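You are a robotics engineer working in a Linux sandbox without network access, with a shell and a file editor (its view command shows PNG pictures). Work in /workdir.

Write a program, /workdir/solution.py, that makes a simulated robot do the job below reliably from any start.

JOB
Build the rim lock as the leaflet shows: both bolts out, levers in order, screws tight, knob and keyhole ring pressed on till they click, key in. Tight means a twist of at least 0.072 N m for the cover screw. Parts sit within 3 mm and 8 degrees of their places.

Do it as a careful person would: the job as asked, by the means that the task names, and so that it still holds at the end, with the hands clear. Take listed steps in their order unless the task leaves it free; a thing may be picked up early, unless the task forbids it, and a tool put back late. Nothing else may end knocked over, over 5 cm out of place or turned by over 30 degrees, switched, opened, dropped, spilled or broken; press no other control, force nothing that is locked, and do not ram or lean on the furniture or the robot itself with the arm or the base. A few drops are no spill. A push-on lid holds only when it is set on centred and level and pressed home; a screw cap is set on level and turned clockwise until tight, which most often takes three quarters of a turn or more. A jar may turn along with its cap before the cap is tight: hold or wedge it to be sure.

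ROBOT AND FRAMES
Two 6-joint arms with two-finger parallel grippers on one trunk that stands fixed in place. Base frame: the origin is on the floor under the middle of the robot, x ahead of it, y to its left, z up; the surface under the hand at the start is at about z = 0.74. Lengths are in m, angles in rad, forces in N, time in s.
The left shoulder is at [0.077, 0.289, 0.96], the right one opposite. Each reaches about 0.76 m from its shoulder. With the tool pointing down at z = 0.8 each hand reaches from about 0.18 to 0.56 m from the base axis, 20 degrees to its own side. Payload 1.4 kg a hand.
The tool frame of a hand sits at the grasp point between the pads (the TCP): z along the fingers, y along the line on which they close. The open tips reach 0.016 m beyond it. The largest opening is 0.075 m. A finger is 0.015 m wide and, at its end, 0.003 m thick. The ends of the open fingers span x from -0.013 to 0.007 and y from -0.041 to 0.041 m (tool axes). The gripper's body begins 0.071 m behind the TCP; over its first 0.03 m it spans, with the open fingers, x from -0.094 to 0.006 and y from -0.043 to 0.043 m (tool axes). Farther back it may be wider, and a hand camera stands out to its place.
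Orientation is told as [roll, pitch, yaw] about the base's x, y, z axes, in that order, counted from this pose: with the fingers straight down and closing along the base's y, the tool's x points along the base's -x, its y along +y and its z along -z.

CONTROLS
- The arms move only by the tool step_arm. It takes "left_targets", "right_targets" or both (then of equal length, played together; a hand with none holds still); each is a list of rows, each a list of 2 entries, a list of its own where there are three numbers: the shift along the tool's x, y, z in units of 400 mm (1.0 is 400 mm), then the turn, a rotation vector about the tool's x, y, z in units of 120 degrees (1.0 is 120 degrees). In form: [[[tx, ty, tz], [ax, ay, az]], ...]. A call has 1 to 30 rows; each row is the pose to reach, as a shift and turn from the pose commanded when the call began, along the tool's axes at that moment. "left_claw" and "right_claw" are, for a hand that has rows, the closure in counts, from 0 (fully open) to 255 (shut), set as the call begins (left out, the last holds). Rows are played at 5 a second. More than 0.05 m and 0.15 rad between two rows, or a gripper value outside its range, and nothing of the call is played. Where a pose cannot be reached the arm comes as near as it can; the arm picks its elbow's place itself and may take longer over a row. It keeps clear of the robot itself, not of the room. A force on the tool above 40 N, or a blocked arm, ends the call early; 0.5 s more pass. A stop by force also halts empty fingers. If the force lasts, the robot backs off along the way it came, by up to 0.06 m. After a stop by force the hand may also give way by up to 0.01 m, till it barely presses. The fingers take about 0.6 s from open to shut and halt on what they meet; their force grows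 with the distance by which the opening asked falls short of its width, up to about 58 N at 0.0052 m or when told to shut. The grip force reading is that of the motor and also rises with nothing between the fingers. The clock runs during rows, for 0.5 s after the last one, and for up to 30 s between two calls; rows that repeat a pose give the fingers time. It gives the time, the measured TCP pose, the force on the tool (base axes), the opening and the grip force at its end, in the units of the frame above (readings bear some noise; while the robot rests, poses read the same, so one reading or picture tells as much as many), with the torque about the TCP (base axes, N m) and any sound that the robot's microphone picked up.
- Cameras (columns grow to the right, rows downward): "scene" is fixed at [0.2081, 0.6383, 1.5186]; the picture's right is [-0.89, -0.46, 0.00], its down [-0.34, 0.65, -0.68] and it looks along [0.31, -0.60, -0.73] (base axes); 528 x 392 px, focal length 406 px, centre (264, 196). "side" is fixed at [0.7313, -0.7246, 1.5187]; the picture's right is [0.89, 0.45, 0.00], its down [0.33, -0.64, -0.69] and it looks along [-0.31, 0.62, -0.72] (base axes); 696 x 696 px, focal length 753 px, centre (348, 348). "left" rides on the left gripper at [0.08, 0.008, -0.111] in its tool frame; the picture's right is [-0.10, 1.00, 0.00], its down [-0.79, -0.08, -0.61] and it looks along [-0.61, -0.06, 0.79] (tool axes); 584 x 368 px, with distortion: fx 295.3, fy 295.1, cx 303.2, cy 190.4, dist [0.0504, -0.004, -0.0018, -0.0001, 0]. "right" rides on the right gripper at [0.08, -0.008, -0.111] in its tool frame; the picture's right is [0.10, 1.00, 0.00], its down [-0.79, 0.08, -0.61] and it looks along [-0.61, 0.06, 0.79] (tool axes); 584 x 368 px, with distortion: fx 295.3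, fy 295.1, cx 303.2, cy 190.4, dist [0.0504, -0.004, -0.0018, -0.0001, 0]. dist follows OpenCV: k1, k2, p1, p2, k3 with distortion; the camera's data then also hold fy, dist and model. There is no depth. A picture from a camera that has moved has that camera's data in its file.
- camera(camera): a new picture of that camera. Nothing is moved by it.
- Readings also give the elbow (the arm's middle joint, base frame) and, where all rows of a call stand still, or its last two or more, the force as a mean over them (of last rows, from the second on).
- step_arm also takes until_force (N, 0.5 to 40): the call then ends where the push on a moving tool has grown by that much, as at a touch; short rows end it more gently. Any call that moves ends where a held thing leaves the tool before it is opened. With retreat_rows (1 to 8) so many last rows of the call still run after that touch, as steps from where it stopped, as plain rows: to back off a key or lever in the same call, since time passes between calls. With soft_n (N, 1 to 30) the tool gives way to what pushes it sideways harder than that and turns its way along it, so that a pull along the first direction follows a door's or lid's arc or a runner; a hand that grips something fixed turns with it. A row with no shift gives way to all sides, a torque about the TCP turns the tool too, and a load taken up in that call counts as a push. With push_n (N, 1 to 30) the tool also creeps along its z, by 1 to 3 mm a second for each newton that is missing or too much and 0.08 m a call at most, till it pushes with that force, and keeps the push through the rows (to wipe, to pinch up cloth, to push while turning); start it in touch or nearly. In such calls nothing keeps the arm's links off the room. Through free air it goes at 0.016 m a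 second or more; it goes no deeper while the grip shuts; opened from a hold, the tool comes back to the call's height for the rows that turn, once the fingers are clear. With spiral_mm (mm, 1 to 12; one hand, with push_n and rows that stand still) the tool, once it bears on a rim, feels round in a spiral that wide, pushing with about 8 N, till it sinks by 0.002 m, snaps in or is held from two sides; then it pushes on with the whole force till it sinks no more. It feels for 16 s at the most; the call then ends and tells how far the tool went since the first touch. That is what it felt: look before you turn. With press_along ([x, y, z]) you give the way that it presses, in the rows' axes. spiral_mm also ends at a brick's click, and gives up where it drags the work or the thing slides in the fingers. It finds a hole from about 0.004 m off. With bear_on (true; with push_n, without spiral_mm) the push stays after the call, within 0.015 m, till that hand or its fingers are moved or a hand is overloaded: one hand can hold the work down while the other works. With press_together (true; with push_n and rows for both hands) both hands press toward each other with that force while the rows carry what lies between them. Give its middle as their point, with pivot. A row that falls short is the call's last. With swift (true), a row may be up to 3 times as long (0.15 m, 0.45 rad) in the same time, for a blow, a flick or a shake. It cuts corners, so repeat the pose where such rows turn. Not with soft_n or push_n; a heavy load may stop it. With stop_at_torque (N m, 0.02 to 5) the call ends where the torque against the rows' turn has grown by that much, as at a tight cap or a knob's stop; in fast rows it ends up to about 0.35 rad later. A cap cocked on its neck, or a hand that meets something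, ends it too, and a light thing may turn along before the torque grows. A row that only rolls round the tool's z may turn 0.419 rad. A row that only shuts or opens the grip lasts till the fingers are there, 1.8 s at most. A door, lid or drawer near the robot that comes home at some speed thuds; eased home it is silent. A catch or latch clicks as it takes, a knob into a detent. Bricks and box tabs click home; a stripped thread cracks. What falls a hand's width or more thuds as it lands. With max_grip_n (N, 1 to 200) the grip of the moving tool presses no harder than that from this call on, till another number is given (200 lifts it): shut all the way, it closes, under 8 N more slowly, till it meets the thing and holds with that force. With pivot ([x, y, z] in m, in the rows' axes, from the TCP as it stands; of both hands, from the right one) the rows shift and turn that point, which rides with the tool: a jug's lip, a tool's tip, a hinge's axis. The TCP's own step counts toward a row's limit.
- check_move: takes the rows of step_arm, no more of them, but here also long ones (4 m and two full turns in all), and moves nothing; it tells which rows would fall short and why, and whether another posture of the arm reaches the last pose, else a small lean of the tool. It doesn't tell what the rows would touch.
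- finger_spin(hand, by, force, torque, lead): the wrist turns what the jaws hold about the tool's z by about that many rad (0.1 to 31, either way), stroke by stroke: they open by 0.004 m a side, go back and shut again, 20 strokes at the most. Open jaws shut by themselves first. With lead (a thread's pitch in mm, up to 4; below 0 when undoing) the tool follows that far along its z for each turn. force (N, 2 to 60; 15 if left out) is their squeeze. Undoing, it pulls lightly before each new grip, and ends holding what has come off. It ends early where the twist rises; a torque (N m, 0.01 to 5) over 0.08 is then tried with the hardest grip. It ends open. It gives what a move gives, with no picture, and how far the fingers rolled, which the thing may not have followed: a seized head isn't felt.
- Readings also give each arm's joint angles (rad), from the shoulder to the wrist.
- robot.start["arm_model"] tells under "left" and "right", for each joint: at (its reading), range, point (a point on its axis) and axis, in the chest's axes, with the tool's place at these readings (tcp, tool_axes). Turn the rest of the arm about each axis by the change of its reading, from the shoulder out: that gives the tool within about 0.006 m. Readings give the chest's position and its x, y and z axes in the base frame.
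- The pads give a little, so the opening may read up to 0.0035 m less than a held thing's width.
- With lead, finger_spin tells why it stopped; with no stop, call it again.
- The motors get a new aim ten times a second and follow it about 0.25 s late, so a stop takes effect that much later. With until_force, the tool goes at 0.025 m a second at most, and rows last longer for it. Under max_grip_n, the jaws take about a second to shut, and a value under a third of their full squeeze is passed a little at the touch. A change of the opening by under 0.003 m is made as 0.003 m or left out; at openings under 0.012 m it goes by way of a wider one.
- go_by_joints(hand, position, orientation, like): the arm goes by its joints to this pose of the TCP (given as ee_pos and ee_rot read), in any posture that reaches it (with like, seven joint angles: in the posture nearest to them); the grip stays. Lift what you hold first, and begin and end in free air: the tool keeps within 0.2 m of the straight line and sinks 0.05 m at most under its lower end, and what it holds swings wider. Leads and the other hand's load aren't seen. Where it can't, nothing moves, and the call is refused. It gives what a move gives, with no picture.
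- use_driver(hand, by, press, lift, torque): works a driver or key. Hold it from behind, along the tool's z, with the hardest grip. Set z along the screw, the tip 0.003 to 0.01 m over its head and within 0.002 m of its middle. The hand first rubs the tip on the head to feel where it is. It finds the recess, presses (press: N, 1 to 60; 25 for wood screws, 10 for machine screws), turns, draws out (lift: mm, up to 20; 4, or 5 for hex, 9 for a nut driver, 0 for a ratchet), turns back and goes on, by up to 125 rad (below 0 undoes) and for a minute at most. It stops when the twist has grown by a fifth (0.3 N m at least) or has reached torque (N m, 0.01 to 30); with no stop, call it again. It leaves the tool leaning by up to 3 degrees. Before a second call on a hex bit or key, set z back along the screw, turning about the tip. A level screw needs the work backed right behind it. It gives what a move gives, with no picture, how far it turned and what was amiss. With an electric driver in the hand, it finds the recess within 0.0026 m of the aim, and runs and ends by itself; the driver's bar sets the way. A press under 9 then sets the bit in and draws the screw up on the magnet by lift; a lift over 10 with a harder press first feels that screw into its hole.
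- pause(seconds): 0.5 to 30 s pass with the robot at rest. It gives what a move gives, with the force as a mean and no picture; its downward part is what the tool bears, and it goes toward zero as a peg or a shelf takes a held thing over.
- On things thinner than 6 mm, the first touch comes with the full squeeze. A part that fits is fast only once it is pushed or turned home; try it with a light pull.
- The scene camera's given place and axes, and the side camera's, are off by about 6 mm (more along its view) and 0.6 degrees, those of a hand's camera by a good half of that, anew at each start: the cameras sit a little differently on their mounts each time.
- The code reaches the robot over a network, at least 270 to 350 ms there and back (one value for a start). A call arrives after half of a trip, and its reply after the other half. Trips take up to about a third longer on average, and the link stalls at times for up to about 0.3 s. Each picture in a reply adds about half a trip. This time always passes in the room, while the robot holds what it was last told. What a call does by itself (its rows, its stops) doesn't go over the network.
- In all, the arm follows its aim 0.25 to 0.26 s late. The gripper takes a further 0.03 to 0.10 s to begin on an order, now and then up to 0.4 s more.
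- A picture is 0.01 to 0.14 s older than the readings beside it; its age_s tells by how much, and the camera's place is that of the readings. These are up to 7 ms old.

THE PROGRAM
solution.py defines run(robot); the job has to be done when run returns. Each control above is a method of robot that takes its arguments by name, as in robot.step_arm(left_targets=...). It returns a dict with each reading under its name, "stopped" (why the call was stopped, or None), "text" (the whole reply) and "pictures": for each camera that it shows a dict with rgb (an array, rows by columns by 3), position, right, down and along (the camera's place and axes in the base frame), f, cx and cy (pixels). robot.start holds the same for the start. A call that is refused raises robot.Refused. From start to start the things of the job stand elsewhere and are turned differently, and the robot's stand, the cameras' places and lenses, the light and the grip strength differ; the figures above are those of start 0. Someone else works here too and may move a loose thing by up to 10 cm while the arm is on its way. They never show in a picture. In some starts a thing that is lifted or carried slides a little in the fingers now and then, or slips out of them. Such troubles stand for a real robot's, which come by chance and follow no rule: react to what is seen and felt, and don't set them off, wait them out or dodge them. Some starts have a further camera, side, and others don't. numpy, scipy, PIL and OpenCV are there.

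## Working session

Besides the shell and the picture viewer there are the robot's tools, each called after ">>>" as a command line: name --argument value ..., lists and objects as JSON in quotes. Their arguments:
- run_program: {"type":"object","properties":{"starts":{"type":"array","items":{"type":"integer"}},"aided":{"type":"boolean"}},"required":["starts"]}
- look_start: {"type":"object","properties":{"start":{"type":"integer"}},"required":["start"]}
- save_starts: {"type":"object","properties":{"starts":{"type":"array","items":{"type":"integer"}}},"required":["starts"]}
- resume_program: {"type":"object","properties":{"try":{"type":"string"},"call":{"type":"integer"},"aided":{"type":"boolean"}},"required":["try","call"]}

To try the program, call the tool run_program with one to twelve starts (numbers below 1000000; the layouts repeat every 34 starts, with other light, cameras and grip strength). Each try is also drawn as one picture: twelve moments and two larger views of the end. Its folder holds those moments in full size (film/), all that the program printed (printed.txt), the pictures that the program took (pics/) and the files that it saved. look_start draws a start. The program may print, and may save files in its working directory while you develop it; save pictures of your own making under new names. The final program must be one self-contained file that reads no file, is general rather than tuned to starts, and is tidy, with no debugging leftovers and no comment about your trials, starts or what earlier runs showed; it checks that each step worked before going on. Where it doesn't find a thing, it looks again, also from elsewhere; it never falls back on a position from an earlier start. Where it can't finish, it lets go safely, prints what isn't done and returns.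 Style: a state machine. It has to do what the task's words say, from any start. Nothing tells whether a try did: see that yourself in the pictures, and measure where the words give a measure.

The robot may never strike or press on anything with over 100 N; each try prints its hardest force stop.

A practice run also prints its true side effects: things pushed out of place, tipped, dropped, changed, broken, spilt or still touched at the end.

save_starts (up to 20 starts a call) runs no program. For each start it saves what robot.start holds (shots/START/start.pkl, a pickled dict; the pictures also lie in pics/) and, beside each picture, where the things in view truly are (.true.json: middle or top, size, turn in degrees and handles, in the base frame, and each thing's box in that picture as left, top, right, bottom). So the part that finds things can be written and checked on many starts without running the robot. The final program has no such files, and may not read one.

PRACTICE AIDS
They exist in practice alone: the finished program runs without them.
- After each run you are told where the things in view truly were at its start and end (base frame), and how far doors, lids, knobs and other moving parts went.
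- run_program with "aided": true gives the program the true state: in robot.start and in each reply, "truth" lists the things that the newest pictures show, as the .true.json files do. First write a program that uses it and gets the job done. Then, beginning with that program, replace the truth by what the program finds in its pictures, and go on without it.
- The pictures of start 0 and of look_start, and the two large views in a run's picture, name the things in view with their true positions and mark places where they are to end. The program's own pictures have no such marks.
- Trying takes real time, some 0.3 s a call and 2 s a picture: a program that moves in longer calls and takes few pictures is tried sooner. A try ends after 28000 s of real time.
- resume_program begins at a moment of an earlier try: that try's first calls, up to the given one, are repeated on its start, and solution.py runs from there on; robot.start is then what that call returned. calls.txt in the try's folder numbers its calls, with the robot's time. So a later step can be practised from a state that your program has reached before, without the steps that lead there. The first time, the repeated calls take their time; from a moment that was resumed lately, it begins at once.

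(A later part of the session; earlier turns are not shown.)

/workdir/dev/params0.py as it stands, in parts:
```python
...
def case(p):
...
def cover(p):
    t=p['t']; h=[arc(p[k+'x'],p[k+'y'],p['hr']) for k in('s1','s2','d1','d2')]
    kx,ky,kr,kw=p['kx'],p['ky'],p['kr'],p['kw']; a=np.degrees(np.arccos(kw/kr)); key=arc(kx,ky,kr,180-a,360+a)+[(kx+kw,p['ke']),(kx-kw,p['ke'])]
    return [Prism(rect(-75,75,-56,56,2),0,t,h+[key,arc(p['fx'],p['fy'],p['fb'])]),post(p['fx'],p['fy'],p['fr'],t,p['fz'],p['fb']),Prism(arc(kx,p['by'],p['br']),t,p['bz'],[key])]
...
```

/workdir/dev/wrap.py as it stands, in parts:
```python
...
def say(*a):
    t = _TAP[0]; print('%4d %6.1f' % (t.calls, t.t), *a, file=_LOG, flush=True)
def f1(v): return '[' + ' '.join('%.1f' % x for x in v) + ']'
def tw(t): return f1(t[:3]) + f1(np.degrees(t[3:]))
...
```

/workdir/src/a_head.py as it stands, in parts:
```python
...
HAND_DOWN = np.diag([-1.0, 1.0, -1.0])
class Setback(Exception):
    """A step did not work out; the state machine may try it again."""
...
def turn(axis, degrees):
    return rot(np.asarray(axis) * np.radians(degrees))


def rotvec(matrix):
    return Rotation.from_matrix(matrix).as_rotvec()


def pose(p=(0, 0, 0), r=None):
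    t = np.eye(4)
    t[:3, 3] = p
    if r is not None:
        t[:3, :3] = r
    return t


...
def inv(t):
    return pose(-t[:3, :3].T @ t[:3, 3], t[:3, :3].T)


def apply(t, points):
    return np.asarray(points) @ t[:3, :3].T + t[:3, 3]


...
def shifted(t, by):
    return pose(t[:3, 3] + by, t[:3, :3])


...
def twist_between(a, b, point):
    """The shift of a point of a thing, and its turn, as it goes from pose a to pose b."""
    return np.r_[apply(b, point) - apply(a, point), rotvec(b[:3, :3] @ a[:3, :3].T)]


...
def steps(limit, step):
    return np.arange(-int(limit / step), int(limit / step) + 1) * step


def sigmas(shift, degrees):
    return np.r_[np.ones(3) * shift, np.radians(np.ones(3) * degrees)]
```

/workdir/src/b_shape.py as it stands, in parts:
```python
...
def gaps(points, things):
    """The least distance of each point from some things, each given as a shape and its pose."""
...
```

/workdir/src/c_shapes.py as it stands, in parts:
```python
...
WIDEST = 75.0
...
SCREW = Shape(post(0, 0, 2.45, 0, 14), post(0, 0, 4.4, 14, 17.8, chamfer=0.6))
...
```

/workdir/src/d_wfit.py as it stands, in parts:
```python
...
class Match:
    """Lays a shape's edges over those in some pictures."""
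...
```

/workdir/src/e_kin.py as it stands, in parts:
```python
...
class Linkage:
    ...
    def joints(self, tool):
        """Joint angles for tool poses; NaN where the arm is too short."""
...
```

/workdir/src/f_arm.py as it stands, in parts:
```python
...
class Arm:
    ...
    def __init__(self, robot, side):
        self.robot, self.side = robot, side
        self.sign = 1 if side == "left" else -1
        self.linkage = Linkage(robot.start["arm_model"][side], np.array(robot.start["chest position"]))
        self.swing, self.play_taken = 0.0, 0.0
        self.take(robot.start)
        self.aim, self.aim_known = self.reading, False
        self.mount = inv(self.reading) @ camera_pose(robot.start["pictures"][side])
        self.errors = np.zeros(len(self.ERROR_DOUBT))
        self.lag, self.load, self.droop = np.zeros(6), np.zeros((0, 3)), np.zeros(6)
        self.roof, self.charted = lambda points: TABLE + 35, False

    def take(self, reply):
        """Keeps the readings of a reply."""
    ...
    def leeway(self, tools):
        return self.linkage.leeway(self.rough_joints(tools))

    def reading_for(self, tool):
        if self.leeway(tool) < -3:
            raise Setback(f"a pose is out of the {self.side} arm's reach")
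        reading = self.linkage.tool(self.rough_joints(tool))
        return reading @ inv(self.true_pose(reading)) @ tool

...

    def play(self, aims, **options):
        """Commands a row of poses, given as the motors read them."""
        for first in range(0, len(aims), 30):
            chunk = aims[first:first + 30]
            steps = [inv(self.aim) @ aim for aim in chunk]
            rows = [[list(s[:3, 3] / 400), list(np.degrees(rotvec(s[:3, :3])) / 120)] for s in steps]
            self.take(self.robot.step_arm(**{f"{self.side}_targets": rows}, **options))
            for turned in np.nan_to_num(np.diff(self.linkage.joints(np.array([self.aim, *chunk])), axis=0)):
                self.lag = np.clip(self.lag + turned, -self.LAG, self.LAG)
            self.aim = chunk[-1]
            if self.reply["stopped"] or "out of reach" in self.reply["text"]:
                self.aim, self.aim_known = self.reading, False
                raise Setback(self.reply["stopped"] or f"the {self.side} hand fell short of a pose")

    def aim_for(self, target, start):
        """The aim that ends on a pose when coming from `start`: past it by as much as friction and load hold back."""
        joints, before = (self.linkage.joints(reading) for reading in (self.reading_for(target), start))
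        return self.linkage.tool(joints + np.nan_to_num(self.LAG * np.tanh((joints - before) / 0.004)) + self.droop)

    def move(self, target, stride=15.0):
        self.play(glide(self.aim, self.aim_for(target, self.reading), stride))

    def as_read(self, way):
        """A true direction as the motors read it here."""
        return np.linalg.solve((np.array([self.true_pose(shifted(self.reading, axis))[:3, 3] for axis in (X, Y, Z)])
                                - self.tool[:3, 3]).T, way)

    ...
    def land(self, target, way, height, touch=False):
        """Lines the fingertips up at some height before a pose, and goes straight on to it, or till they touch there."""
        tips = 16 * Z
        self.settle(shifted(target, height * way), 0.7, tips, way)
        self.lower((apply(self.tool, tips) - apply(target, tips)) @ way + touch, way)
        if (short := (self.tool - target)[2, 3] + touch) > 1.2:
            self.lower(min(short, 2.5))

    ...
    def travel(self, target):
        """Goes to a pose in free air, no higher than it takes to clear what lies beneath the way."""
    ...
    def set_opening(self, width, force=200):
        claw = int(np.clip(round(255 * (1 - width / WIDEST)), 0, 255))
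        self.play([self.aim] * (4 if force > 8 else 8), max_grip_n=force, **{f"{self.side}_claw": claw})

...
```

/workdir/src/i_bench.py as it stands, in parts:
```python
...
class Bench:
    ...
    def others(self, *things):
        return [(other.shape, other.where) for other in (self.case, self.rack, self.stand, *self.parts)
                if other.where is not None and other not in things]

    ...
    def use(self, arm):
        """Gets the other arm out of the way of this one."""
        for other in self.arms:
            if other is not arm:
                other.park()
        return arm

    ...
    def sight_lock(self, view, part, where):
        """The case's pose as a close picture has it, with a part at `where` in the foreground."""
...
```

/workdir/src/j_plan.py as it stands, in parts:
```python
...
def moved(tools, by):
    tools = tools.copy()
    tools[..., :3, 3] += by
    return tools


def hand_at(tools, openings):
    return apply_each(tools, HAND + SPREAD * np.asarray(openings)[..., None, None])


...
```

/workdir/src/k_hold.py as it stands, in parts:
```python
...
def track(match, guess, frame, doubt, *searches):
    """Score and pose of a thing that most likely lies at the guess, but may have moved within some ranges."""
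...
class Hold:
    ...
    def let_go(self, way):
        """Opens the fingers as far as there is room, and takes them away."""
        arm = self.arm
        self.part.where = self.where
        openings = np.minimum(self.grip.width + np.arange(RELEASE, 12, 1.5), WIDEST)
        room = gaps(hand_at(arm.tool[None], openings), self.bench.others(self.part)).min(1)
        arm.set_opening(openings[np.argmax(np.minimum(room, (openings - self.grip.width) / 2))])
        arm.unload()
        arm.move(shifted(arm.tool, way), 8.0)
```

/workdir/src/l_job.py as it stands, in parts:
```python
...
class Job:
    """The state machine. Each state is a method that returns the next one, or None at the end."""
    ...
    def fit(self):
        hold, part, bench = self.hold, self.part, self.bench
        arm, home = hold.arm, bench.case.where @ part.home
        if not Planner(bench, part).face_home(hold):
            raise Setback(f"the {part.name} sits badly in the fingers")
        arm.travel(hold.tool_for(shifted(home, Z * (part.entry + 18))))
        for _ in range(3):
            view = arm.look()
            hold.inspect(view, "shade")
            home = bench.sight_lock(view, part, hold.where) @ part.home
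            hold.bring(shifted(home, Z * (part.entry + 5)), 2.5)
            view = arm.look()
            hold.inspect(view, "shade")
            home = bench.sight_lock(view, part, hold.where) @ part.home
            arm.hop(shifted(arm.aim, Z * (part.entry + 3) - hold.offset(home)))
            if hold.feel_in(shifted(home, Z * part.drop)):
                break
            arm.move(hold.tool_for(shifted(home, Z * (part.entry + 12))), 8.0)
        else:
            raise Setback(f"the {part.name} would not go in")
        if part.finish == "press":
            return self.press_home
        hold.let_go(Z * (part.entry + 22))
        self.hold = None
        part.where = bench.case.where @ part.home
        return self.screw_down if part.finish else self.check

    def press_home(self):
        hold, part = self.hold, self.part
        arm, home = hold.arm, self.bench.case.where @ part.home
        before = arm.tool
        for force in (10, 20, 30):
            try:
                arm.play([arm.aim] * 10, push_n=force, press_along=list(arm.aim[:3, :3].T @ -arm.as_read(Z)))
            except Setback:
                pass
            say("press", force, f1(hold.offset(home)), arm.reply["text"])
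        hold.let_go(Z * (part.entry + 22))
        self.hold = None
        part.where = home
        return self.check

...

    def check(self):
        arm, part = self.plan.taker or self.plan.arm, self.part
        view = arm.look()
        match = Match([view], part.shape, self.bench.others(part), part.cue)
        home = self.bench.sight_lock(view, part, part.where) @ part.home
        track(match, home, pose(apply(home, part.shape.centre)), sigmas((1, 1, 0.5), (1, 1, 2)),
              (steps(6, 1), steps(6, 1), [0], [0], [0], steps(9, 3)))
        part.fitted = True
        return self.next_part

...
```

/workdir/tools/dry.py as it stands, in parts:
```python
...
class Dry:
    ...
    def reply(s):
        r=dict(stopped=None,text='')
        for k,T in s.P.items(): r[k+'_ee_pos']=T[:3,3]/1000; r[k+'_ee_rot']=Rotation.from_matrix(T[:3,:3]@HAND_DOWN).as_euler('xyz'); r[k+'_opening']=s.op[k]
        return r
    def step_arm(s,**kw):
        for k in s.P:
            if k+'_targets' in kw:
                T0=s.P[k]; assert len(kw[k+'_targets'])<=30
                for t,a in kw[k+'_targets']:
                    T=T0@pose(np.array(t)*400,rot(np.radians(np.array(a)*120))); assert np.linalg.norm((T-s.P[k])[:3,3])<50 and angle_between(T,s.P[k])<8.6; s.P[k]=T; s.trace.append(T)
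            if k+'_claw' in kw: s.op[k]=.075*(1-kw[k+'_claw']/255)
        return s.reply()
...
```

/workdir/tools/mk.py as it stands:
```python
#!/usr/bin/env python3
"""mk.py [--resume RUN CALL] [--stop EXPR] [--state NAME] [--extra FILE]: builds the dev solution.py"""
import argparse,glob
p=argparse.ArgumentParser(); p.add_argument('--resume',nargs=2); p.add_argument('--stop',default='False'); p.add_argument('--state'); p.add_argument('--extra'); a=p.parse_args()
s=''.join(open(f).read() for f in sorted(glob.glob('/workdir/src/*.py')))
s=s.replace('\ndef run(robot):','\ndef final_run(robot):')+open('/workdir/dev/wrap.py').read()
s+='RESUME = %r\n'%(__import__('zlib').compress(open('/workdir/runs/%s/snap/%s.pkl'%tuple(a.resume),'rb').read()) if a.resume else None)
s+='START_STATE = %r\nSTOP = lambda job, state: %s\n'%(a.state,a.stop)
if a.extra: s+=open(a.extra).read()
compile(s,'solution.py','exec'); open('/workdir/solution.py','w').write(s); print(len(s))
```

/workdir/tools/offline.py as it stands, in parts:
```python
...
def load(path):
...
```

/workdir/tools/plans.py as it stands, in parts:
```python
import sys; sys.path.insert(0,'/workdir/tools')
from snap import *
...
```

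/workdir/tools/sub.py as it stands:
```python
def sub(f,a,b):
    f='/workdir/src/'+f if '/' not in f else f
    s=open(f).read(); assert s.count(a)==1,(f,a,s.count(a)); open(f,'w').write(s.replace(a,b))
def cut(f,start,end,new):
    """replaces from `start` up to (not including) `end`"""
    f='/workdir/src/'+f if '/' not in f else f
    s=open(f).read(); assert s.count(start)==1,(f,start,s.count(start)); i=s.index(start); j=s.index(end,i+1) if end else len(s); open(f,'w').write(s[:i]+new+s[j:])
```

```bash
cd /workdir && cat runs/026_start19/log.txt | grep -v "^left\|^chest\|^right_ee\|^right_el\|^right_jo" | cut -c1-330 | head -90
```

```text
 532    0.0 == screw_down first screw (real 0 s, cpu 2 s)
 533  930.5     opening right 18.0 -> 16.5 tool went [0.1 -0.0 -0.2]
 535  938.6     travel right 8.1 s [1.1 -0.4 2.1][0.2 -0.2 -0.5] droop 
 537  939.9    track v[0] COVER score 0.46 moved [2.0 0.6 -0.3][-0.1 0.0 0.4]
 537  939.9    track v[0] SCREW score 0.51 moved [-0.1 -0.2 0.2][0.8 -0.7 -0.0]
 537  939.9 screw stands [-0.0 -0.0 4.4]
 538  942.6       hop [1.5 -0.6 -13.0] went [1.5 -0.3 -13.1] 
 539  944.6       hop [-0.1 0.9 -0.6] went [0.5 0.9 -0.1] 
 539  944.6     settled in 2 [0.6 -0.2 0.5][-0.1 -0.0 0.0]
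 540  946.2       lower 10.5 went [-0.7 0.1 -11.0] strain [-0.9 -0.0 -2.1] tip above table 33.8
 540  946.2     landed in 3 [-0.1 -0.1 -0.5][-0.1 0.1 0.1]
 540  946.2 tip at [-0.1 -0.0 14.2]
 541 1018.4    <finger_spin {'hand': 'right', 'by': 20, 'force': 15, 'torque': 0.078, 'lead': 0.01}> fingers rolled: 3.787 | strokes: 4 {}
 541 1018.4 spun; tip at [-3.0 1.6 14.8] opening 75.0 [  0.  27.  13. -39.  -1. -87.] time: 1018.4
right_wrist_force: [0.0, 0.3, -0.1]
right_mean force: [-0.3, 0.26, 0.19]
right_ft_torque: [0.01, 0.04, 0.01]
right_opening: 0.075
right_finger_force: 0.1
fingers rolled: 3.787
strokes: 4
 543 1021.6     opening right 18.0 -> 17.6 tool went [1.2 0.3 1.2]
 546 1029.0     travel right 7.4 s [0.9 -1.0 1.8][-0.2 -0.2 -0.3] droop 
 548 1030.3    track v[1] COVER score 0.40 moved [1.7 0.8 0.1][-0.3 0.1 0.4]
 548 1030.3    track v[1] SCREW score 0.51 moved [-0.3 -0.1 -0.2][0.3 -1.1 0.0]
 548 1030.3 screw stands [-0.1 -0.0 3.6]
 549 1032.9       hop [1.2 -0.4 -12.4] went [1.0 0.4 -12.4] 
 550 1035.0       hop [0.9 0.7 -0.0] went [1.8 0.2 0.6] 
 551 1037.0       hop [-0.7 0.5 -0.6] went [0.1 0.5 -0.9] 
 552 1039.0       hop [-0.8 -0.0 0.2] went [-1.3 -0.1 0.1] 
 552 1039.0     settled in 4 [-0.4 -0.1 -0.1][0.0 -0.0 -0.1]
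 553 1040.6       lower 9.9 went [0.4 0.2 -10.1] strain [-1.6 0.0 -1.5] tip above table 34.7
 553 1040.6     landed in 5 [0.1 0.1 -0.3][0.0 -0.2 -0.1]
 553 1040.6 tip at [0.2 0.3 14.4]
 554 1114.3    <finger_spin {'hand': 'right', 'by': 20, 'force': 15, 'torque': 0.078, 'lead': 0.01}> fingers rolled: 5.236 | strokes: 4 {}
 554 1114.3 spun; tip at [-0.1 -1.3 13.9] opening 74.80000000000001 [ -0.  27.  14. -40.  -1. -87.] time: 1114.3
right_wrist_force: [0.6, -0.4, -0.4]
right_mean force: [0.76, -0.05, -0.31]
right_ft_torque: [0.03, 0.01, 0.03]
right_opening: 0.0748
right_finger_force: 0.0
fingers rolled: 5.236
strokes: 4
 556 1117.5     opening right 18.0 -> 17.6 tool went [1.6 0.0 1.4]
 559 1124.8     travel right 7.3 s [1.0 -1.5 1.8][0.1 -0.0 -0.2] droop 
 561 1126.2    track v[2] COVER score 0.47 moved [2.0 1.0 -0.2][-0.0 0.1 0.1]
 561 1126.2    track v[2] SCREW score 0.52 moved [-0.3 -0.1 -0.0][0.2 -1.3 -0.0]
 561 1126.2 screw stands [-0.1 -0.0 4.2]
 562 1128.8       hop [1.2 -0.0 -13.0] went [2.0 1.1 -13.0] 
 563 1130.8       hop [-0.8 1.2 -0.3] went [-2.5 0.7 -1.0] 
 564 1132.8       hop [1.4 0.6 0.6] went [2.4 1.6 1.0] 
 565 1134.8       hop [-0.8 -0.9 -0.3] went [-1.8 -0.3 -0.8] 
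 565 1134.8     settled in 4 [-0.9 0.6 -0.4][-0.2 0.1 0.1]
 566 1136.4       lower 9.6 went [0.7 0.0 -8.5] strain [-1.0 -0.8 -2.2] tip above table 35.3
 566 1136.4     landed in 5 [-0.1 0.6 1.0][-0.2 -0.2 -0.0]
 566 1136.4 tip at [-0.1 0.6 15.7]
 567 1201.3    <finger_spin {'hand': 'right', 'by': 20, 'force': 15, 'torque': 0.078, 'lead': 0.01}> fingers rolled: 3.84 | strokes: 5 {}
 567 1201.3 spun; tip at [-2.3 0.9 14.1] opening 75.0 [ -0.  27.  13. -39.  -1. -86.] time: 1201.3
right_wrist_force: [0.5, -0.6, 0.5]
right_mean force: [1.27, 0.08, -0.37]
right_ft_torque: [0.01, 0.06, -0.01]
right_opening: 0.075
right_finger_force: 0.1
fingers rolled: 3.84
strokes: 5
 569 1204.6     opening right 18.0 -> 17.9 tool went [0.4 -0.3 1.4]
 572 1211.9     travel right 7.3 s [1.0 -1.2 1.8][-0.0 -0.4 -0.5] droop 
 574 1213.2    track v[3] COVER score 0.38 moved [1.7 0.6 -0.1][-0.4 0.2 0.4]
 574 1213.2    track v[3] SCREW score 0.50 moved [-0.4 -0.1 -0.4][0.4 -1.5 0.0]
 574 1213.2 screw stands [-0.1 -0.0 3.2]
 575 1215.8       hop [1.3 -0.5 -12.4] went [1.6 0.7 -12.3] 
 576 1217.8       hop [-0.4 0.8 -0.5] went [-0.2 0.5 -0.6] 
 576 1217.8     settled in 2 [0.3 -0.5 -0.1][-0.1 -0.0 -0.1]
 577 1219.5       lower 9.9 went [-0.7 0.2 -10.1] strain [-0.9 -0.0 -1.7] tip above table 34.8
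 577 1219.5     landed in 3 [-0.4 -0.2 -0.1][0.0 -0.0 -0.1]
 577 1219.5 tip at [-0.3 -0.0 14.6]
 578 1281.6    <finger_spin {'hand': 'right', 'by': 20, 'force': 15, 'torque': 0.078, 'lead': 0.01}> fingers rolled: 1.745 | strokes: 2 | stopped: the grip shut on nothing {}
 578 1281.6 spun; tip at [-0.7 -0.6 20.5] opening 0.0 [  0.  30.   7. -35.  -1. -63.] time: 1281.6
right_wrist_force: [-0.4, 1.4, 0.5]
right_mean force: [-0.22, -0.08, 0.19]
right_ft_torque: [0.02, 0.0, 0.0]
right_opening: 0.0
right_finger_force: 42.2
fingers rolled: 1.745
strokes: 2
stopped: the grip shut on nothing
 579 1282.9 == check first screw (real 772 s, cpu 4 s)
 581 1284.2    track v[4] COVER score 0.49 moved [2.0 1.4 0.7][0.4 -0.1 0.3]
 581 1284.2    track v[4] SCREW score 0.16 moved [0.5 -0.8 0.1][0.1 0.1 0.0]
```

```bash
cd /workdir && export OMP_NUM_THREADS=1 && python3 - <<'E'
import json,glob,collections
c=collections.Counter()
for n in range(34):
    names=set()
    for f in glob.glob(f'shots/{n}/pics/*.true.json'):
        d=json.load(open(f)); d=d if isinstance(d,list) else d.get('things',d)
        names|={t['name'] for t in d}
    c.update(names)
print(c)
E
cat > dev/x3.py <<'E'
def screw_down(self):
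    part, bench = self.part, self.bench
    where = shifted(bench.case.where @ part.home, Z * 4)
    yaws = np.arange(360, -360, -7.5)
    def ring(home): return np.array([pose(apply(home, Z * 30.5), turn(Z, yaw) @ HAND_DOWN) for yaw in yaws])
    def longest(arm):
        t = ring(where); ok = (arm.leeway(t) > 3) & (arm.leeway(moved(t, 18 * Z)) > 3); lab, n = ndimage.label(ok)
        return max((np.flatnonzero(lab == k + 1) for k in range(n)), key=len, default=[])
    arm = bench.use(max(bench.arms, key=lambda a: len(longest(a)))); span = longest(arm); say('span', len(span) * 7.5)
    def look():
        nonlocal where
        arm.travel(shifted(ring(where)[span[0]], 14 * Z)); view = arm.look()
        home = bench.sight_lock(view, part, where) @ part.home
        _, where = track(Match([view], SCREW, bench.others(part)), pose((*home[:2, 3], where[2, 3])), home, sigmas((0.4, 0.4, 2), (3, 3, 0.1)), ([0], [0], steps(8, 1), [0], [0], [0]))
        say("screw stands", f1((where - home)[:3, 3])); return home
    arm.set_opening(19)
    for rnd in range(4):
        home = look(); T = ring(home)[span]
        arm.land(T[0], Z, 10); start = arm.aim
        R = [arm.reading_for(t) for t in T]
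        aims = [start] + [arm.aim_for(t, r) for t, r in zip(T[1:], R)]
        for k in range(3):
            say('  start at', f1(apply(arm.tool, 16 * Z) - home[:3, 3]))
            miss = apply(T[0], 16 * Z) - apply(arm.tool, 16 * Z); start = shifted(start, 0.7 * miss)
            arm.play([arm.aim] * 5, right_claw=int(255 * (1 - 6.5 / 75)), max_grip_n=200); o, f = arm.opening, arm.reply['right_finger_force']; t0 = arm.reply['right_ft_torque']
            arm.play(aims[1:]); r = arm.reply
            say('  stroke: opening %.1f force %.0f -> %.1f' % (o, f, arm.opening), 'torque', t0, r['right_ft_torque'], 'force', r['right_wrist_force'], 'at', f1(apply(arm.tool, 16 * Z) - home[:3, 3]),
                'joint strain', f1(1000 * (arm.linkage.joints(arm.aim) - arm.linkage.joints(arm.reading))))
            arm.play([arm.aim] * 3, right_claw=int(255 * (1 - 19 / 75)))
            if k == 2: break
            arm.play([shifted(a, 4 * Z) for a in aims[::-1][::3]] + [shifted(start, 4 * Z)] * 2, swift=True)
            arm.play([shifted(start, 2 * Z), start])
        arm.move(shifted(arm.tool, 15 * Z))
    home = look(); arm.land(ring(home)[span[2]], Z, 10)
    arm.take(arm.robot.finger_spin(hand=arm.side, by=6, force=15, torque=0.078, lead=0.01))
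    arm.aim, arm.aim_known = arm.reading, False
    arm.move(shifted(arm.tool, 15 * Z)); look()
    return self.next_part
Job.screw_down = screw_down
E
python3 tools/mk.py --resume 025_start19 532 --stop "state=='next_part'" --extra dev/x3.py
```

```text
Counter({'square spindle': 34, 'green lock lever': 34, 'long bit key': 34, 'cover screw': 34, 'white china knob': 34, 'blue lock lever': 34, 'red lock lever': 34, 'black lock cover': 34, 'brass deadbolt': 34, 'brass follower': 34, 'brass knob rose': 34, 'bevelled brass bolt': 34, 'white lock lever': 34, 'yellow lock lever': 34, 'latch spring': 32, 'brass keyhole ring': 3})
205828
```

>>> resume_program --try "025_start19" --call 532

```text
start 19: the program ran to its end; ended at 1244 s after 115 calls; force stops 0; side effects: none; picture: runs/027_start19/film.png
truly, at the start (base frame, m): brass deadbolt middle [0.256, -0.072, 0.749], turned -103.0 degrees; red lock lever middle [0.503, -0.01, 0.755], turned -90.0 degrees; yellow lock lever middle [0.329, -0.01, 0.755], turned -90.0 degrees; green lock lever middle [0.561, -0.01, 0.755], turned -90.0 degrees; blue lock lever middle [0.445, -0.01, 0.755], turned -90.0 degrees; white lock lever middle [0.387, -0.01, 0.755], turned -90.0 degrees; bevelled brass bolt middle [0.282, -0.308, 0.748], turned 62.0 degrees; latch spring middle [0.506, -0.315, 0.746], turned -176.0 degrees; brass follower middle [0.418, -0.314, 0.75], turned -8.0 degrees; black lock cover middle [0.531, -0.458, 0.761], turned -100.0 degrees; square spindle middle [0.519, 0.116, 0.771], turned -110.0 degrees; brass knob rose middle [0.537, -0.197, 0.744], turned -6.0 degrees; long bit key middle [0.413, 0.337, 0.743], turned -133.0 degrees; cover screw middle [0.586, -0.117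, 0.744], turned 99.0 degrees; cover screw middle [0.45, 0.132, 0.744], turned -146.0 degrees; white china knob middle [0.637, 0.118, 0.764], turned 24.0 degrees
truly, at the end (base frame, m): brass deadbolt middle [0.403, -0.17, 0.761], turned -90.0 degrees; bevelled brass bolt middle [0.453, -0.183, 0.76], turned -90.0 degrees; brass follower middle [0.444, -0.244, 0.761], turned -90.0 degrees; black lock cover middle [0.416, -0.2, 0.778], turned -90.0 degrees; square spindle middle [0.519, 0.116, 0.771], turned -110.0 degrees; brass knob rose middle [0.537, -0.197, 0.744], turned -6.0 degrees; long bit key middle [0.413, 0.337, 0.743], turned -133.0 degrees; cover screw middle [0.385, -0.26, 0.769], turned -140.0 degrees; cover screw middle [0.45, 0.132, 0.744], turned -146.0 degrees; white china knob middle [0.637, 0.118, 0.764], turned 24.0 degrees; brass keyhole ring middle [0.384, -0.448, 0.744], turned -79.0 degrees; rim lock body middle [0.415, -0.2, 0.762], turned -90.0 degrees; cover rest middle [0.483, -0.457, 0.747], turned -105.0 degrees; ribbed rest middle [0.445, -0.01, 0.747], turned -90.0 degrees; cross screwdriver middle [0.511, -0.588, 0.755], turned -7.0 degrees; leaflet middle [0.764, -0.207, 0.873], turned -94.0 degrees
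calls 647 sim 1243 real 884 fitted 10
```

```bash
cd /workdir && cat runs/027_start19/log.txt | grep -v "hop\|lower\|travel\|settled\|COVER" | cut -c1-250 | head -90
```

```text
 532    0.0 == screw_down first screw (real 0 s, cpu 2 s)
 532    0.0 span 247.5
 533  930.4     opening right 19.0 -> 19.6 tool went [0.3 -0.1 0.5]
 538  949.1    track v[0] SCREW score 0.48 moved [-0.3 -0.3 0.4][1.1 -0.9 0.0]
 538  949.1 screw stands [-0.1 -0.1 4.8]
 543  959.5     landed in 5 [1.1 1.1 0.0][-0.1 0.0 0.1]
 543  959.5   start at [0.9 1.2 14.5]
 546  970.0   stroke: opening 7.8 force 38 -> 7.8 torque [-0.07, 0.0, 0.0] [0.08, 0.02, 0.03] force [2.2, -1.6, -1.3] at [-1.1 -1.1 13.4] joint strain [3.9 -7.7 2.5 -3.6 2.9 -4.5]
 549  976.2   start at [-0.8 -0.3 14.1]
 552  986.5   stroke: opening 7.8 force 38 -> 7.8 torque [0.0, 0.04, -0.03] [-0.01, -0.03, 0.04] force [1.4, 0.4, -0.3] at [-0.5 -1.6 13.5] joint strain [8.6 -9.0 4.0 -2.7 -1.9 -12.3]
 555  992.7   start at [-0.5 0.4 14.3]
 558 1003.0   stroke: opening 7.8 force 37 -> 7.8 torque [-0.03, 0.01, -0.03] [0.03, -0.08, 0.03] force [-0.8, -0.2, -1.4] at [-1.3 -1.5 12.9] joint strain [4.0 -8.0 0.6 -1.3 5.1 -5.6]
 564 1018.6    track v[1] SCREW score 0.43 moved [0.0 -0.4 -1.3][1.5 -0.2 0.0]
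 564 1018.6 screw stands [0.0 -0.2 3.3]
 568 1026.9     landed in 4 [-0.6 -0.3 -0.1][0.0 -0.1 0.0]
 568 1026.9   start at [-0.7 -0.2 14.4]
 571 1037.2   stroke: opening 7.8 force 37 -> 7.8 torque [0.0, 0.0, -0.02] [-0.07, 0.03, 0.02] force [-0.2, -1.5, 0.3] at [-1.2 -1.2 14.2] joint strain [4.5 0.3 -6.6 5.1 2.9 -5.2]
 574 1043.4   start at [-0.4 1.2 14.9]
 577 1053.7   stroke: opening 7.8 force 37 -> 7.8 torque [-0.01, 0.03, 0.02] [-0.02, 0.01, 0.02] force [0.3, -1.2, 0.7] at [-1.2 -1.7 14.0] joint strain [5.3 -5.9 2.7 -6.1 3.8 -5.8]
 580 1059.9   start at [-0.6 0.1 13.9]
 583 1070.2   stroke: opening 7.8 force 37 -> 7.8 torque [-0.01, -0.04, -0.02] [0.0, -0.05, 0.03] force [-2.0, -0.6, -1.2] at [-1.3 -2.5 12.7] joint strain [6.7 -7.3 -1.8 1.1 5.4 -1.2]
 589 1085.7    track v[2] SCREW score 0.44 moved [-0.2 -0.3 -0.9][1.1 -0.8 0.0]
 589 1085.7 screw stands [-0.1 -0.1 2.5]
 592 1092.0     landed in 3 [0.5 -0.3 0.3][-0.1 0.1 -0.1]
 592 1092.0   start at [0.3 -0.2 14.8]
 595 1102.5   stroke: opening 7.6 force 36 -> 7.3 torque [0.04, -0.04, 0.0] [-0.04, -0.09, 0.01] force [-2.2, -0.9, 1.2] at [-1.0 -1.2 14.2] joint strain [6.1 -5.5 2.7 -4.8 0.2 -8.7]
 598 1108.7   start at [-0.2 1.2 14.9]
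 601 1119.1   stroke: opening 7.3 force 40 -> 7.6 torque [0.04, 0.0, -0.01] [0.01, -0.04, 0.0] force [-2.2, 0.0, 1.9] at [-1.4 -2.0 14.2] joint strain [3.9 -2.7 -0.2 -3.9 8.1 -4.5]
 604 1125.3   start at [0.1 1.1 14.1]
 607 1135.6   stroke: opening 7.6 force 37 -> 7.6 torque [0.01, -0.03, 0.03] [-0.07, -0.1, 0.04] force [0.1, -0.2, 0.5] at [-1.3 -2.1 13.3] joint strain [7.3 -8.1 2.5 -4.2 2.6 -8.9]
 613 1151.2    track v[3] SCREW score 0.48 moved [0.1 -0.6 -1.1][2.4 0.5 0.0]
 613 1151.2 screw stands [0.1 -0.2 1.5]
 617 1159.5     landed in 4 [-0.2 0.1 -0.4][0.1 -0.1 0.0]
 617 1159.5   start at [-0.3 0.2 14.1]
 620 1169.8   stroke: opening 7.6 force 38 -> 7.3 torque [0.0, 0.03, 0.03] [0.0, -0.02, 0.04] force [1.1, 0.6, 1.3] at [-0.3 -0.3 13.7] joint strain [3.1 -8.1 4.1 -1.7 1.2 -13.8]
 623 1176.0   start at [-0.3 1.1 13.7]
 626 1186.3   stroke: opening 7.6 force 40 -> 7.6 torque [0.03, 0.04, -0.03] [0.03, 0.03, 0.11] force [3.2, -1.3, -0.9] at [-0.2 -0.9 13.5] joint strain [4.9 -5.1 -2.1 6.9 1.3 -13.7]
 629 1192.6   start at [-0.5 -0.8 13.4]
 632 1202.8   stroke: opening 7.6 force 38 -> 7.6 torque [0.09, 0.0, 0.01] [0.0, -0.04, 0.03] force [1.0, 0.2, -0.7] at [-0.4 0.2 13.5] joint strain [1.8 -9.7 5.5 -3.4 0.2 -9.5]
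 638 1218.4    track v[4] SCREW score 0.42 moved [-0.0 -0.2 -0.2][1.1 -0.2 0.0]
 638 1218.4 screw stands [0.0 -0.0 1.2]
 640 1223.1     landed in 2 [-0.6 -0.4 0.0][0.1 -0.1 0.1]
 641 1235.4    <finger_spin {'hand': 'right', 'by': 6, 'force': 15, 'torque': 0.078, 'lead': 0.01}> fingers rolled: 0.279 | strokes: 2 | stopped: the twist at the wrist rose to the torque asked for {}
 647 1243.1    track v[5] SCREW score 0.42 moved [-0.1 -0.2 -0.6][1.1 -0.6 0.0]
 647 1243.1 screw stands [-0.0 -0.1 0.6]
```

```bash
cd /workdir && export OMP_NUM_THREADS=1 && cat > src/k_screw.py <<'E'


# ---------------------------------------------------------------- turning a screw with the fingers

class Spinner:
    """One hand, upright over a screw that stands in its hole."""
    YAWS = np.arange(360, -360, -7.5)
    PITCH, TIGHT = 0.8, 0.11
    OPEN, SHUT = 19.0, 6.5

    def __init__(self, bench, screw):
        self.bench, self.screw = bench, screw
        self.home = bench.case.where @ screw.home
        self.arm = bench.use(max(bench.arms, key=lambda arm: len(self.sweep(arm))))
        self.yaws = self.sweep(self.arm)
        if len(self.yaws) < 8:
            raise Setback(f"no hand can turn the {screw.name}")

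    def tools(self, yaws):
        """Poses with the fingertips round the head, just above the cover."""
        return np.array([pose(apply(self.home, Z * 30.4), turn(Z, yaw) @ HAND_DOWN) for yaw in yaws])

    def sweep(self, arm):
        """The longest clockwise run of yaws that an arm can go through."""
        tools = self.tools(self.YAWS)
        runs, count = ndimage.label(np.minimum(arm.leeway(tools), arm.leeway(moved(tools, 18 * Z))) > 3)
        return max((self.YAWS[runs == k + 1] for k in range(count)), key=len, default=[])

    def measure(self):
        """Looks at the screw, and tells how far it stands above its seat."""
        self.arm.set_opening(self.OPEN)
        self.arm.travel(shifted(self.tools(self.yaws)[0], 14 * Z))
        view = self.arm.look()
        self.home = self.bench.sight_lock(view, self.screw, self.screw.where) @ self.screw.home
        guess = shifted(self.home, Z * (self.screw.where - self.home)[2, 3])
        score, self.screw.where = track(Match([view], SCREW, self.bench.others(self.screw)), guess, self.home,
                                        sigmas((0.4, 0.4, 2), (3, 3, 0.1)), ([0], [0], steps(8, 1), [0], [0], [0]))
        if score < 0.25:
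            raise Setback(f"the {self.screw.name} is not in its hole")
        return (self.screw.where - self.home)[2, 3]

    def run_down(self, depth):
        """Turns the screw in, stroke by stroke, by about that depth or till it grows stiff."""
        arm, tools = self.arm, self.tools(self.yaws)
        aims = [arm.aim_for(tool, arm.reading_for(before)) for before, tool in zip(tools, tools[1:])]
        arm.land(tools[0], Z, 10)
        start = arm.aim
        for _ in range(int(depth / self.PITCH * len(self.YAWS) / 2 / len(aims)) + 1):
            start = shifted(start, 0.7 * twist_between(arm.tool, tools[0], 16 * Z)[:3])
            arm.set_opening(self.SHUT)
            gripped = arm.opening > self.SHUT + 0.3
            stiff = gripped and not arm.try_play(aims, stop_at_torque=self.TIGHT + 0.04)
            arm.set_opening(self.OPEN)
            if stiff or not gripped:
                break
            arm.play([shifted(aim, 4 * Z) for aim in (*aims[::-3], start, start)], swift=True)
            arm.play([shifted(start, 2 * Z), start])
        arm.move(shifted(arm.tool, 14 * Z))

    def tighten(self):
        """Turns on with the wrist's own feel for the twist, and tells whether that rose to the full torque."""
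        arm, tools = self.arm, self.tools(self.yaws[:len(self.yaws) // 2])
        room = gaps(hand_at(tools, WIDEST), self.bench.others(self.screw, self.bench.named["cover"]))
        arm.land(tools[0], Z, 10)
        arm.take(arm.robot.finger_spin(hand=arm.side, by=2.0, force=20, torque=self.TIGHT, lead=self.PITCH))
        tight = "rose to the torque" in arm.reply["text"]
        arm.lose_aim()
        arm.move(shifted(arm.tool, 16 * Z))
        return tight
E
python3 - <<'E'
import sys; sys.path.insert(0,'/workdir/tools')
from sub import *
sub('k_screw.py','''        arm, tools = self.arm, self.tools(self.yaws[:len(self.yaws) // 2])
        room = gaps(hand_at(tools, WIDEST), self.bench.others(self.screw, self.bench.named["cover"]))
        arm.land(tools[0], Z, 10)
''','''        arm = self.arm
        arm.land(self.tools(self.yaws)[0], Z, 10)
''')
cut('f_arm.py','    def play(self','    def aim_for','''    def lose_aim(self):
        self.aim, self.aim_known = self.reading, False

    def try_play(self, aims, **options):
        """Commands a row of poses, given as the motors read them, and tells whether it was played to its end."""
        for chunk in np.array_split(np.array(aims), (len(aims) - 1) // 30 + 1):
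            rows = [[list(s[:3, 3] / 400), list(np.degrees(rotvec(s[:3, :3])) / 120)] for s in inv(self.aim) @ chunk]
            self.take(self.robot.step_arm(**{f"{self.side}_targets": rows}, **options))
            for turned in np.nan_to_num(np.diff(self.linkage.joints(np.array([self.aim, *chunk])), axis=0)):
                self.lag = np.clip(self.lag + turned, -self.LAG, self.LAG)
            self.aim = chunk[-1]
            if self.reply["stopped"] or "out of reach" in self.reply["text"]:
                self.lose_aim()
                return False
        return True

    def play(self, aims, **options):
        if not self.try_play(aims, **options):
            raise Setback(self.reply["stopped"] or f"the {self.side} hand fell short of a pose")

''')
sub('f_arm.py','''        self.aim, self.aim_known = self.reading, False
        self.mount''','''        self.lose_aim()
        self.mount''')
cut('l_job.py','    def screw_down(self):','    def check(self','''    def screw_down(self):
        screw = self.part
        spinner = Spinner(self.bench, screw)
        height = spinner.measure()
        for _ in range(6):
            spinner.run_down(max(height, 1.0))
            height = spinner.measure()
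            if height < 2 and spinner.tighten():
                screw.where, screw.fitted = self.bench.case.where @ screw.home, True
                return self.next_part
        raise Setback(f"the {screw.name} would not tighten")

''')
sub('l_job.py','''        part.where = bench.case.where @ part.home
        return self.screw_down''','''        part.where = shifted(bench.case.where @ part.home, Z * (4 if part.finish else 0))
        return self.screw_down''')
cut('l_job.py','        before = arm.tool\n','        hold.let_go(Z * (part.entry + 22))\n        self.hold = None\n        part.where = home','''        for force in (8, 16, 24, 30):
            arm.try_play([arm.aim] * 10, push_n=force, press_along=list(arm.aim[:3, :3].T @ -arm.as_read(Z)))
            say("press", force, tw(twist_between(home, hold.where, part.tip)), arm.reply[arm.side + "_wrist_force"], arm.opening, arm.reply["stopped"])
            arm.lose_aim()
            if "click" in arm.reply["text"]:
                break
        arm.play([arm.aim] * 2)
''')
open('/workdir/dev/x4.py','w').write('''
_r = restore
def restore(d, tap):
    job, st = _r(d, tap); p = job.bench.named['first screw']; p.fitted = True; p.where = job.bench.case.where @ p.home; return job, st
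''')
E
python3 tools/mk.py --resume 027_start19 647 --extra dev/x4.py
```

```text
203923
```

>>> resume_program --try "027_start19" --call 647

```text
start 19: the program ran to its end; ended at 1856 s after 258 calls; force stops 0; side effects: rim rose is still touched; picture: runs/028_start19/film.png
truly, at the start (base frame, m): brass deadbolt middle [0.256, -0.072, 0.749], turned -103.0 degrees; red lock lever middle [0.503, -0.01, 0.755], turned -90.0 degrees; yellow lock lever middle [0.329, -0.01, 0.755], turned -90.0 degrees; green lock lever middle [0.561, -0.01, 0.755], turned -90.0 degrees; blue lock lever middle [0.445, -0.01, 0.755], turned -90.0 degrees; white lock lever middle [0.387, -0.01, 0.755], turned -90.0 degrees; bevelled brass bolt middle [0.282, -0.308, 0.748], turned 62.0 degrees; latch spring middle [0.506, -0.315, 0.746], turned -176.0 degrees; brass follower middle [0.418, -0.314, 0.75], turned -8.0 degrees; black lock cover middle [0.531, -0.458, 0.761], turned -100.0 degrees; square spindle middle [0.519, 0.116, 0.771], turned -110.0 degrees; brass knob rose middle [0.537, -0.197, 0.744], turned -6.0 degrees; long bit key middle [0.413, 0.337, 0.743], turned -133.0 degrees; cover screw middle [0.586, -0.117, 0.744], turned 99.0 degrees; cover screw middle [0.45, 0.132, 0.744], turned -146.0 degrees; white china knob middle [0.637, 0.118, 0.764], turned 24.0 degrees
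truly, at the end (base frame, m): brass deadbolt middle [0.403, -0.17, 0.761], turned -90.0 degrees; bevelled brass bolt middle [0.453, -0.183, 0.76], turned -90.0 degrees; latch spring middle [0.453, -0.16, 0.762], turned 90.0 degrees; black lock cover middle [0.415, -0.2, 0.778], turned -90.0 degrees; square spindle middle [0.434, -0.243, 0.779], turned -87.0 degrees; brass knob rose middle [0.536, -0.197, 0.786], turned -6.0 degrees; long bit key middle [0.413, 0.337, 0.743], turned -133.0 degrees; cover screw middle [0.385, -0.26, 0.769], turned -139.0 degrees; cover screw middle [0.372, -0.142, 0.769], turned 138.0 degrees; white china knob middle [0.637, 0.118, 0.764], turned 24.0 degrees; brass keyhole ring middle [0.384, -0.448, 0.744], turned -79.0 degrees; rim lock body middle [0.415, -0.2, 0.762], turned -90.0 degrees; ribbed rest middle [0.445, -0.01, 0.747], turned -90.0 degrees; leaflet middle [0.764, -0.207, 0.873], turned -94.0 degrees; cover rest middle [0.483, -0.457, 0.747], turned -105.0 degrees; screw holder middle [0.523, 0.132, 0.749], turned -110.0 degrees
EXC fit rose Setback('the rose sits badly in the fingers')
calls 905 sim 1855 real 1565 fitted 13
```

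```bash
cd /workdir && cat runs/028_start19/log.txt | grep -v "hop.*\] $\|lower\|travel\|settled\|opening right 19\|opening right 6.5" | cut -c1-230 | head -150
```

```text
 647    0.0 == next_part first screw (real 1 s, cpu 3 s)
 647    0.0 == examine second screw (real 1 s, cpu 3 s)
 652 1260.4    track v[0] SCREW score 0.31 moved [1.5 -0.1 0.0][-0.0 0.0 -1.1]
 652 1260.4 == choose second screw (real 16 s, cpu 3 s)
 652 1260.4    plan left cost 4.6 width 8.8 at [456.0 131.2 744.1] tilt 26° direct
 652 1260.4 == pick second screw (real 17 s, cpu 4 s)
 653 1264.1     opening left 22.8 -> 22.7 tool went [0.2 -0.4 -1.1]
 656 1268.1    track v[1] SCREW score 0.30 moved [-0.9 0.3 -0.1][-0.0 0.0 -1.3]
 657 1270.3     opening left 16.8 -> 16.5 tool went [0.1 0.1 -0.0]
 660 1273.8    track v[2] SCREW score 0.28 moved [-0.3 -0.6 -0.0][-0.0 0.0 -0.1]
 666 1285.3     landed in 6 [2.5 1.3 4.8][0.1 -0.4 0.0]
 667 1288.3     opening left 0.0 -> 8.4 tool went [-1.1 -1.2 -1.0]
 668 1289.9     opening left 0.0 -> 7.6 tool went [0.2 -0.0 -0.1]
 670 1291.2    track v[3] SCREW score 0.30 moved [-0.4 0.2 -0.0][0.3 0.5 -0.1]
 673 1295.6    track v[4] SCREW score 0.31 moved [-0.0 0.0 -0.0][0.0 0.1 0.1]
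 673 1295.6 == fit second screw (real 55 s, cpu 5 s)
 676 1304.7    track v[5] SCREW score 0.55 moved [-0.4 -0.2 0.5][-0.0 0.1 -0.7]
 676 1304.7    track v[5] COVER score 0.52 moved [0.8 3.4 0.3][0.5 -0.3 0.3]
 679 1308.9    track v[6] SCREW score 0.46 moved [-0.1 0.1 0.0][0.2 0.2 -0.0]
 679 1308.9    track v[6] COVER score 0.63 moved [1.2 -1.3 -0.3][-0.0 0.2 0.1]
 681 1312.8      sink from [0.0 0.1 7.4] to [-0.6 0.9 0.3] in 1 True
 681 1312.8     FEEL second screw True calls 1 [-0.6 0.9 0.3][0.5 -0.2 0.2]
 682 1314.7     opening left 19.8 -> 19.6 tool went [-0.2 -0.1 0.1]
 683 1316.7 == screw_down second screw (real 85 s, cpu 6 s)
 689 1336.8    track v[7] COVER score 0.59 moved [2.2 1.4 -0.3][0.0 -0.6 0.1]
 689 1336.8    track v[7] SCREW score 0.32 moved [-0.3 -0.1 -0.6][0.1 -1.1 0.0]
 691 1341.1     landed in 2 [0.5 -0.3 0.1][0.2 -0.1 -0.0]
 744 1477.2    track v[8] COVER score 0.59 moved [2.3 0.9 -0.1][0.0 -0.4 0.2]
 744 1477.2    track v[8] SCREW score 0.43 moved [0.3 -0.2 -1.1][0.7 1.1 0.0]
 746 1481.5     landed in 2 [-0.2 -0.2 -0.1][-0.0 -0.1 0.1]
 787 1601.1    track v[9] COVER score 0.60 moved [1.9 1.0 -0.2][0.0 -0.4 0.1]
 787 1601.1    track v[9] SCREW score 0.42 moved [0.3 -0.1 -1.3][0.7 1.3 0.0]
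 789 1605.4     landed in 2 [-1.0 -1.1 -0.6][-0.2 0.2 -0.0]
 790 1615.8    <finger_spin {'hand': 'right', 'by': 2.0, 'force': 20, 'torque': 0.11, 'lead': 0.8}> fingers rolled: 2.007 | strokes: 2 {}
 796 1630.9     landed in 5 [-0.2 0.5 -1.8][0.1 0.1 0.1]
 821 1698.2    track v[10] COVER score 0.60 moved [2.0 0.8 -0.2][-0.1 -0.4 0.2]
 821 1698.2    track v[10] SCREW score 0.44 moved [0.1 0.2 -0.5][-0.6 0.5 -0.0]
 826 1708.5     landed in 5 [0.6 0.1 -1.0][0.1 -0.1 0.1]
 827 1721.6    <finger_spin {'hand': 'right', 'by': 2.0, 'force': 20, 'torque': 0.11, 'lead': 0.8}> fingers rolled: 0.314 | strokes: 2 | stopped: the twist at the wrist rose to the torque asked for {}
 828 1722.8 == next_part second screw (real 1319 s, cpu 8 s)
 828 1722.8 == examine spindle (real 1319 s, cpu 8 s)
 828 1722.8 == choose spindle (real 1319 s, cpu 8 s)
 828 1722.8    plan right cost 2.4 width 7.7 at [524.5 115.0 770.9] tilt 38° direct
 828 1722.8 == pick spindle (real 1319 s, cpu 8 s)
 829 1725.1     opening right 21.7 -> 21.8 tool went [0.3 0.6 1.4]
 834 1734.0    track v[11] SPINDLE score 0.48 moved [1.8 2.5 0.7][-0.0 0.0 0.2]
 835 1736.3     opening right 15.7 -> 15.7 tool went [0.0 0.1 -0.0]
 839 1741.7    track v[12] SPINDLE score 0.48 moved [2.0 0.1 0.6][0.0 0.1 0.1]
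 841 1745.9     landed in 2 [-1.0 0.0 0.2][-0.0 -0.2 0.0]
 842 1748.9     opening right 0.0 -> 6.7 tool went [1.0 0.9 -0.7]
 843 1750.5     opening right 0.0 -> 6.7 tool went [0.0 0.0 0.0]
 845 1751.8    track v[13] SPINDLE score 0.43 moved [-0.4 0.8 0.6][0.6 0.3 1.0]
 848 1756.0    track v[14] SPINDLE score 0.48 moved [-0.6 -0.6 0.6][-1.4 1.4 0.2]
 848 1756.0 == fit spindle (real 1353 s, cpu 9 s)
 851 1763.3    track v[15] SPINDLE score 0.40 moved [-0.1 -0.3 0.3][-0.8 0.4 -0.6]
 851 1763.3    track v[15] COVER score 0.46 moved [0.6 0.1 -0.7][1.1 -0.1 1.0]
 854 1767.6    track v[16] SPINDLE score 0.43 moved [-0.1 -0.2 0.3][-0.4 0.0 0.2]
 854 1767.6    track v[16] COVER score 0.50 moved [1.3 -0.5 -0.8][0.1 -0.0 0.1]
 857 1772.8      sink from [0.1 0.4 36.4] to [1.2 0.3 33.0] in 2 False
 858 1775.0       hop [-1.4 -0.3 0.0] went [-0.8 0.0 0.0] at [0.4 0.3 33.0]
 859 1777.2       hop [-0.9 -0.5 0.0] went [-1.3 -0.1 -0.5] at [-1.1 0.2 32.5]
 860 1779.4       hop [1.1 -1.0 0.0] went [1.0 -0.8 0.2] at [-0.0 -0.6 32.7]
 861 1781.6       hop [-0.2 1.6 0.0] went [-0.2 0.4 0.3] at [-0.2 -0.2 33.0]
 862 1783.9       hop [-0.0 1.5 0.0] went [0.2 1.8 -0.4] at [0.1 1.5 32.6]
 863 1786.1       hop [0.9 -2.3 0.0] went [0.7 -1.3 0.4] at [0.6 0.3 33.0]
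 864 1788.3       hop [0.2 -1.6 0.0] went [0.4 -1.7 -0.3] at [1.2 -1.4 32.7]
 865 1790.6       hop [-2.2 0.4 0.0] went [-2.6 0.1 0.2] at [-1.6 -1.3 32.9]
 866 1792.8       hop [0.8 2.3 0.0] went [1.6 0.7 -0.4] at [0.2 -0.6 32.5]
 867 1795.0       hop [-1.0 1.6 0.0] went [-0.7 2.3 0.3] at [-0.6 1.6 32.8]
 868 1797.2       hop [0.2 -2.5 0.0] went [-0.7 -1.3 -0.3] at [-1.4 0.4 32.5]
 869 1799.5       hop [1.1 -2.2 0.0] went [1.2 -2.6 0.3] at [-0.2 -2.1 32.8]
 870 1801.7       hop [0.9 2.3 0.0] went [0.3 1.0 0.0] at [0.2 -1.2 32.8]
 871 1803.9       hop [0.9 2.3 0.0] went [1.5 3.1 -2.7] at [1.7 2.0 30.1]
 883 1816.5      sink from [1.7 2.0 30.1] to [2.3 3.9 1.3] in 12 True
 883 1816.5     FEEL spindle True calls 28 [2.3 3.9 1.3][1.3 -0.6 1.5]
 884 1818.3     opening right 17.2 -> 16.8 tool went [-1.2 -0.0 -1.2]
 885 1820.8 == check spindle (real 1530 s, cpu 10 s)
 887 1822.1    track v[17] COVER score 0.47 moved [1.0 -0.1 -0.8][0.2 -0.1 0.4]
 887 1822.1    track v[17] SPINDLE score 0.36 moved [-0.0 0.0 0.3][-0.3 0.4 0.1]
 887 1822.1 == next_part spindle (real 1532 s, cpu 10 s)
 887 1822.1 == examine rose (real 1532 s, cpu 10 s)
 887 1822.1 == choose rose (real 1532 s, cpu 10 s)
 887 1822.1    plan right cost 2.2 width 46 at [542.0 -197.5 744.0] tilt 8° direct
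 887 1822.1 == pick rose (real 1533 s, cpu 11 s)
 888 1825.3     opening right 60.0 -> 59.9 tool went [0.7 -0.0 0.7]
 892 1835.6    track v[18] ROSE score 0.68 moved [1.1 -0.4 -0.3][0.1 -0.0 -0.0]
 893 1837.8     opening right 54.0 -> 54.0 tool went [-1.1 0.0 -3.0]
 896 1841.3    track v[19] ROSE score 0.70 moved [0.1 -0.3 -0.2][0.1 -0.1 0.0]
 899 1847.7     landed in 3 [0.5 -1.0 -1.2][0.0 -0.1 -0.1]
 900 1849.5     opening right 0.0 -> 44.5 tool went [-0.6 0.3 -0.2]
 902 1850.8    track v[20] ROSE score 0.66 moved [0.4 0.1 0.1][0.1 -0.1 0.0]
 905 1855.0    track v[21] ROSE score 0.69 moved [-0.0 0.1 0.0][-0.1 -0.1 0.0]
 905 1855.0 == fit rose (real 1564 s, cpu 12 s)
 905 1855.0 Traceback (most recent call last):
  File "solution.py", line 2172, in run
    state = job.step(state) if hasattr(job, 'step') else state()
                                                         ~~~~~^^
  File "solution.py", line 2002, in fit
    raise Setback(f"the {part.name} sits badly in the fingers")
<run_path>.Setback: the rose sits badly in the fingers
```

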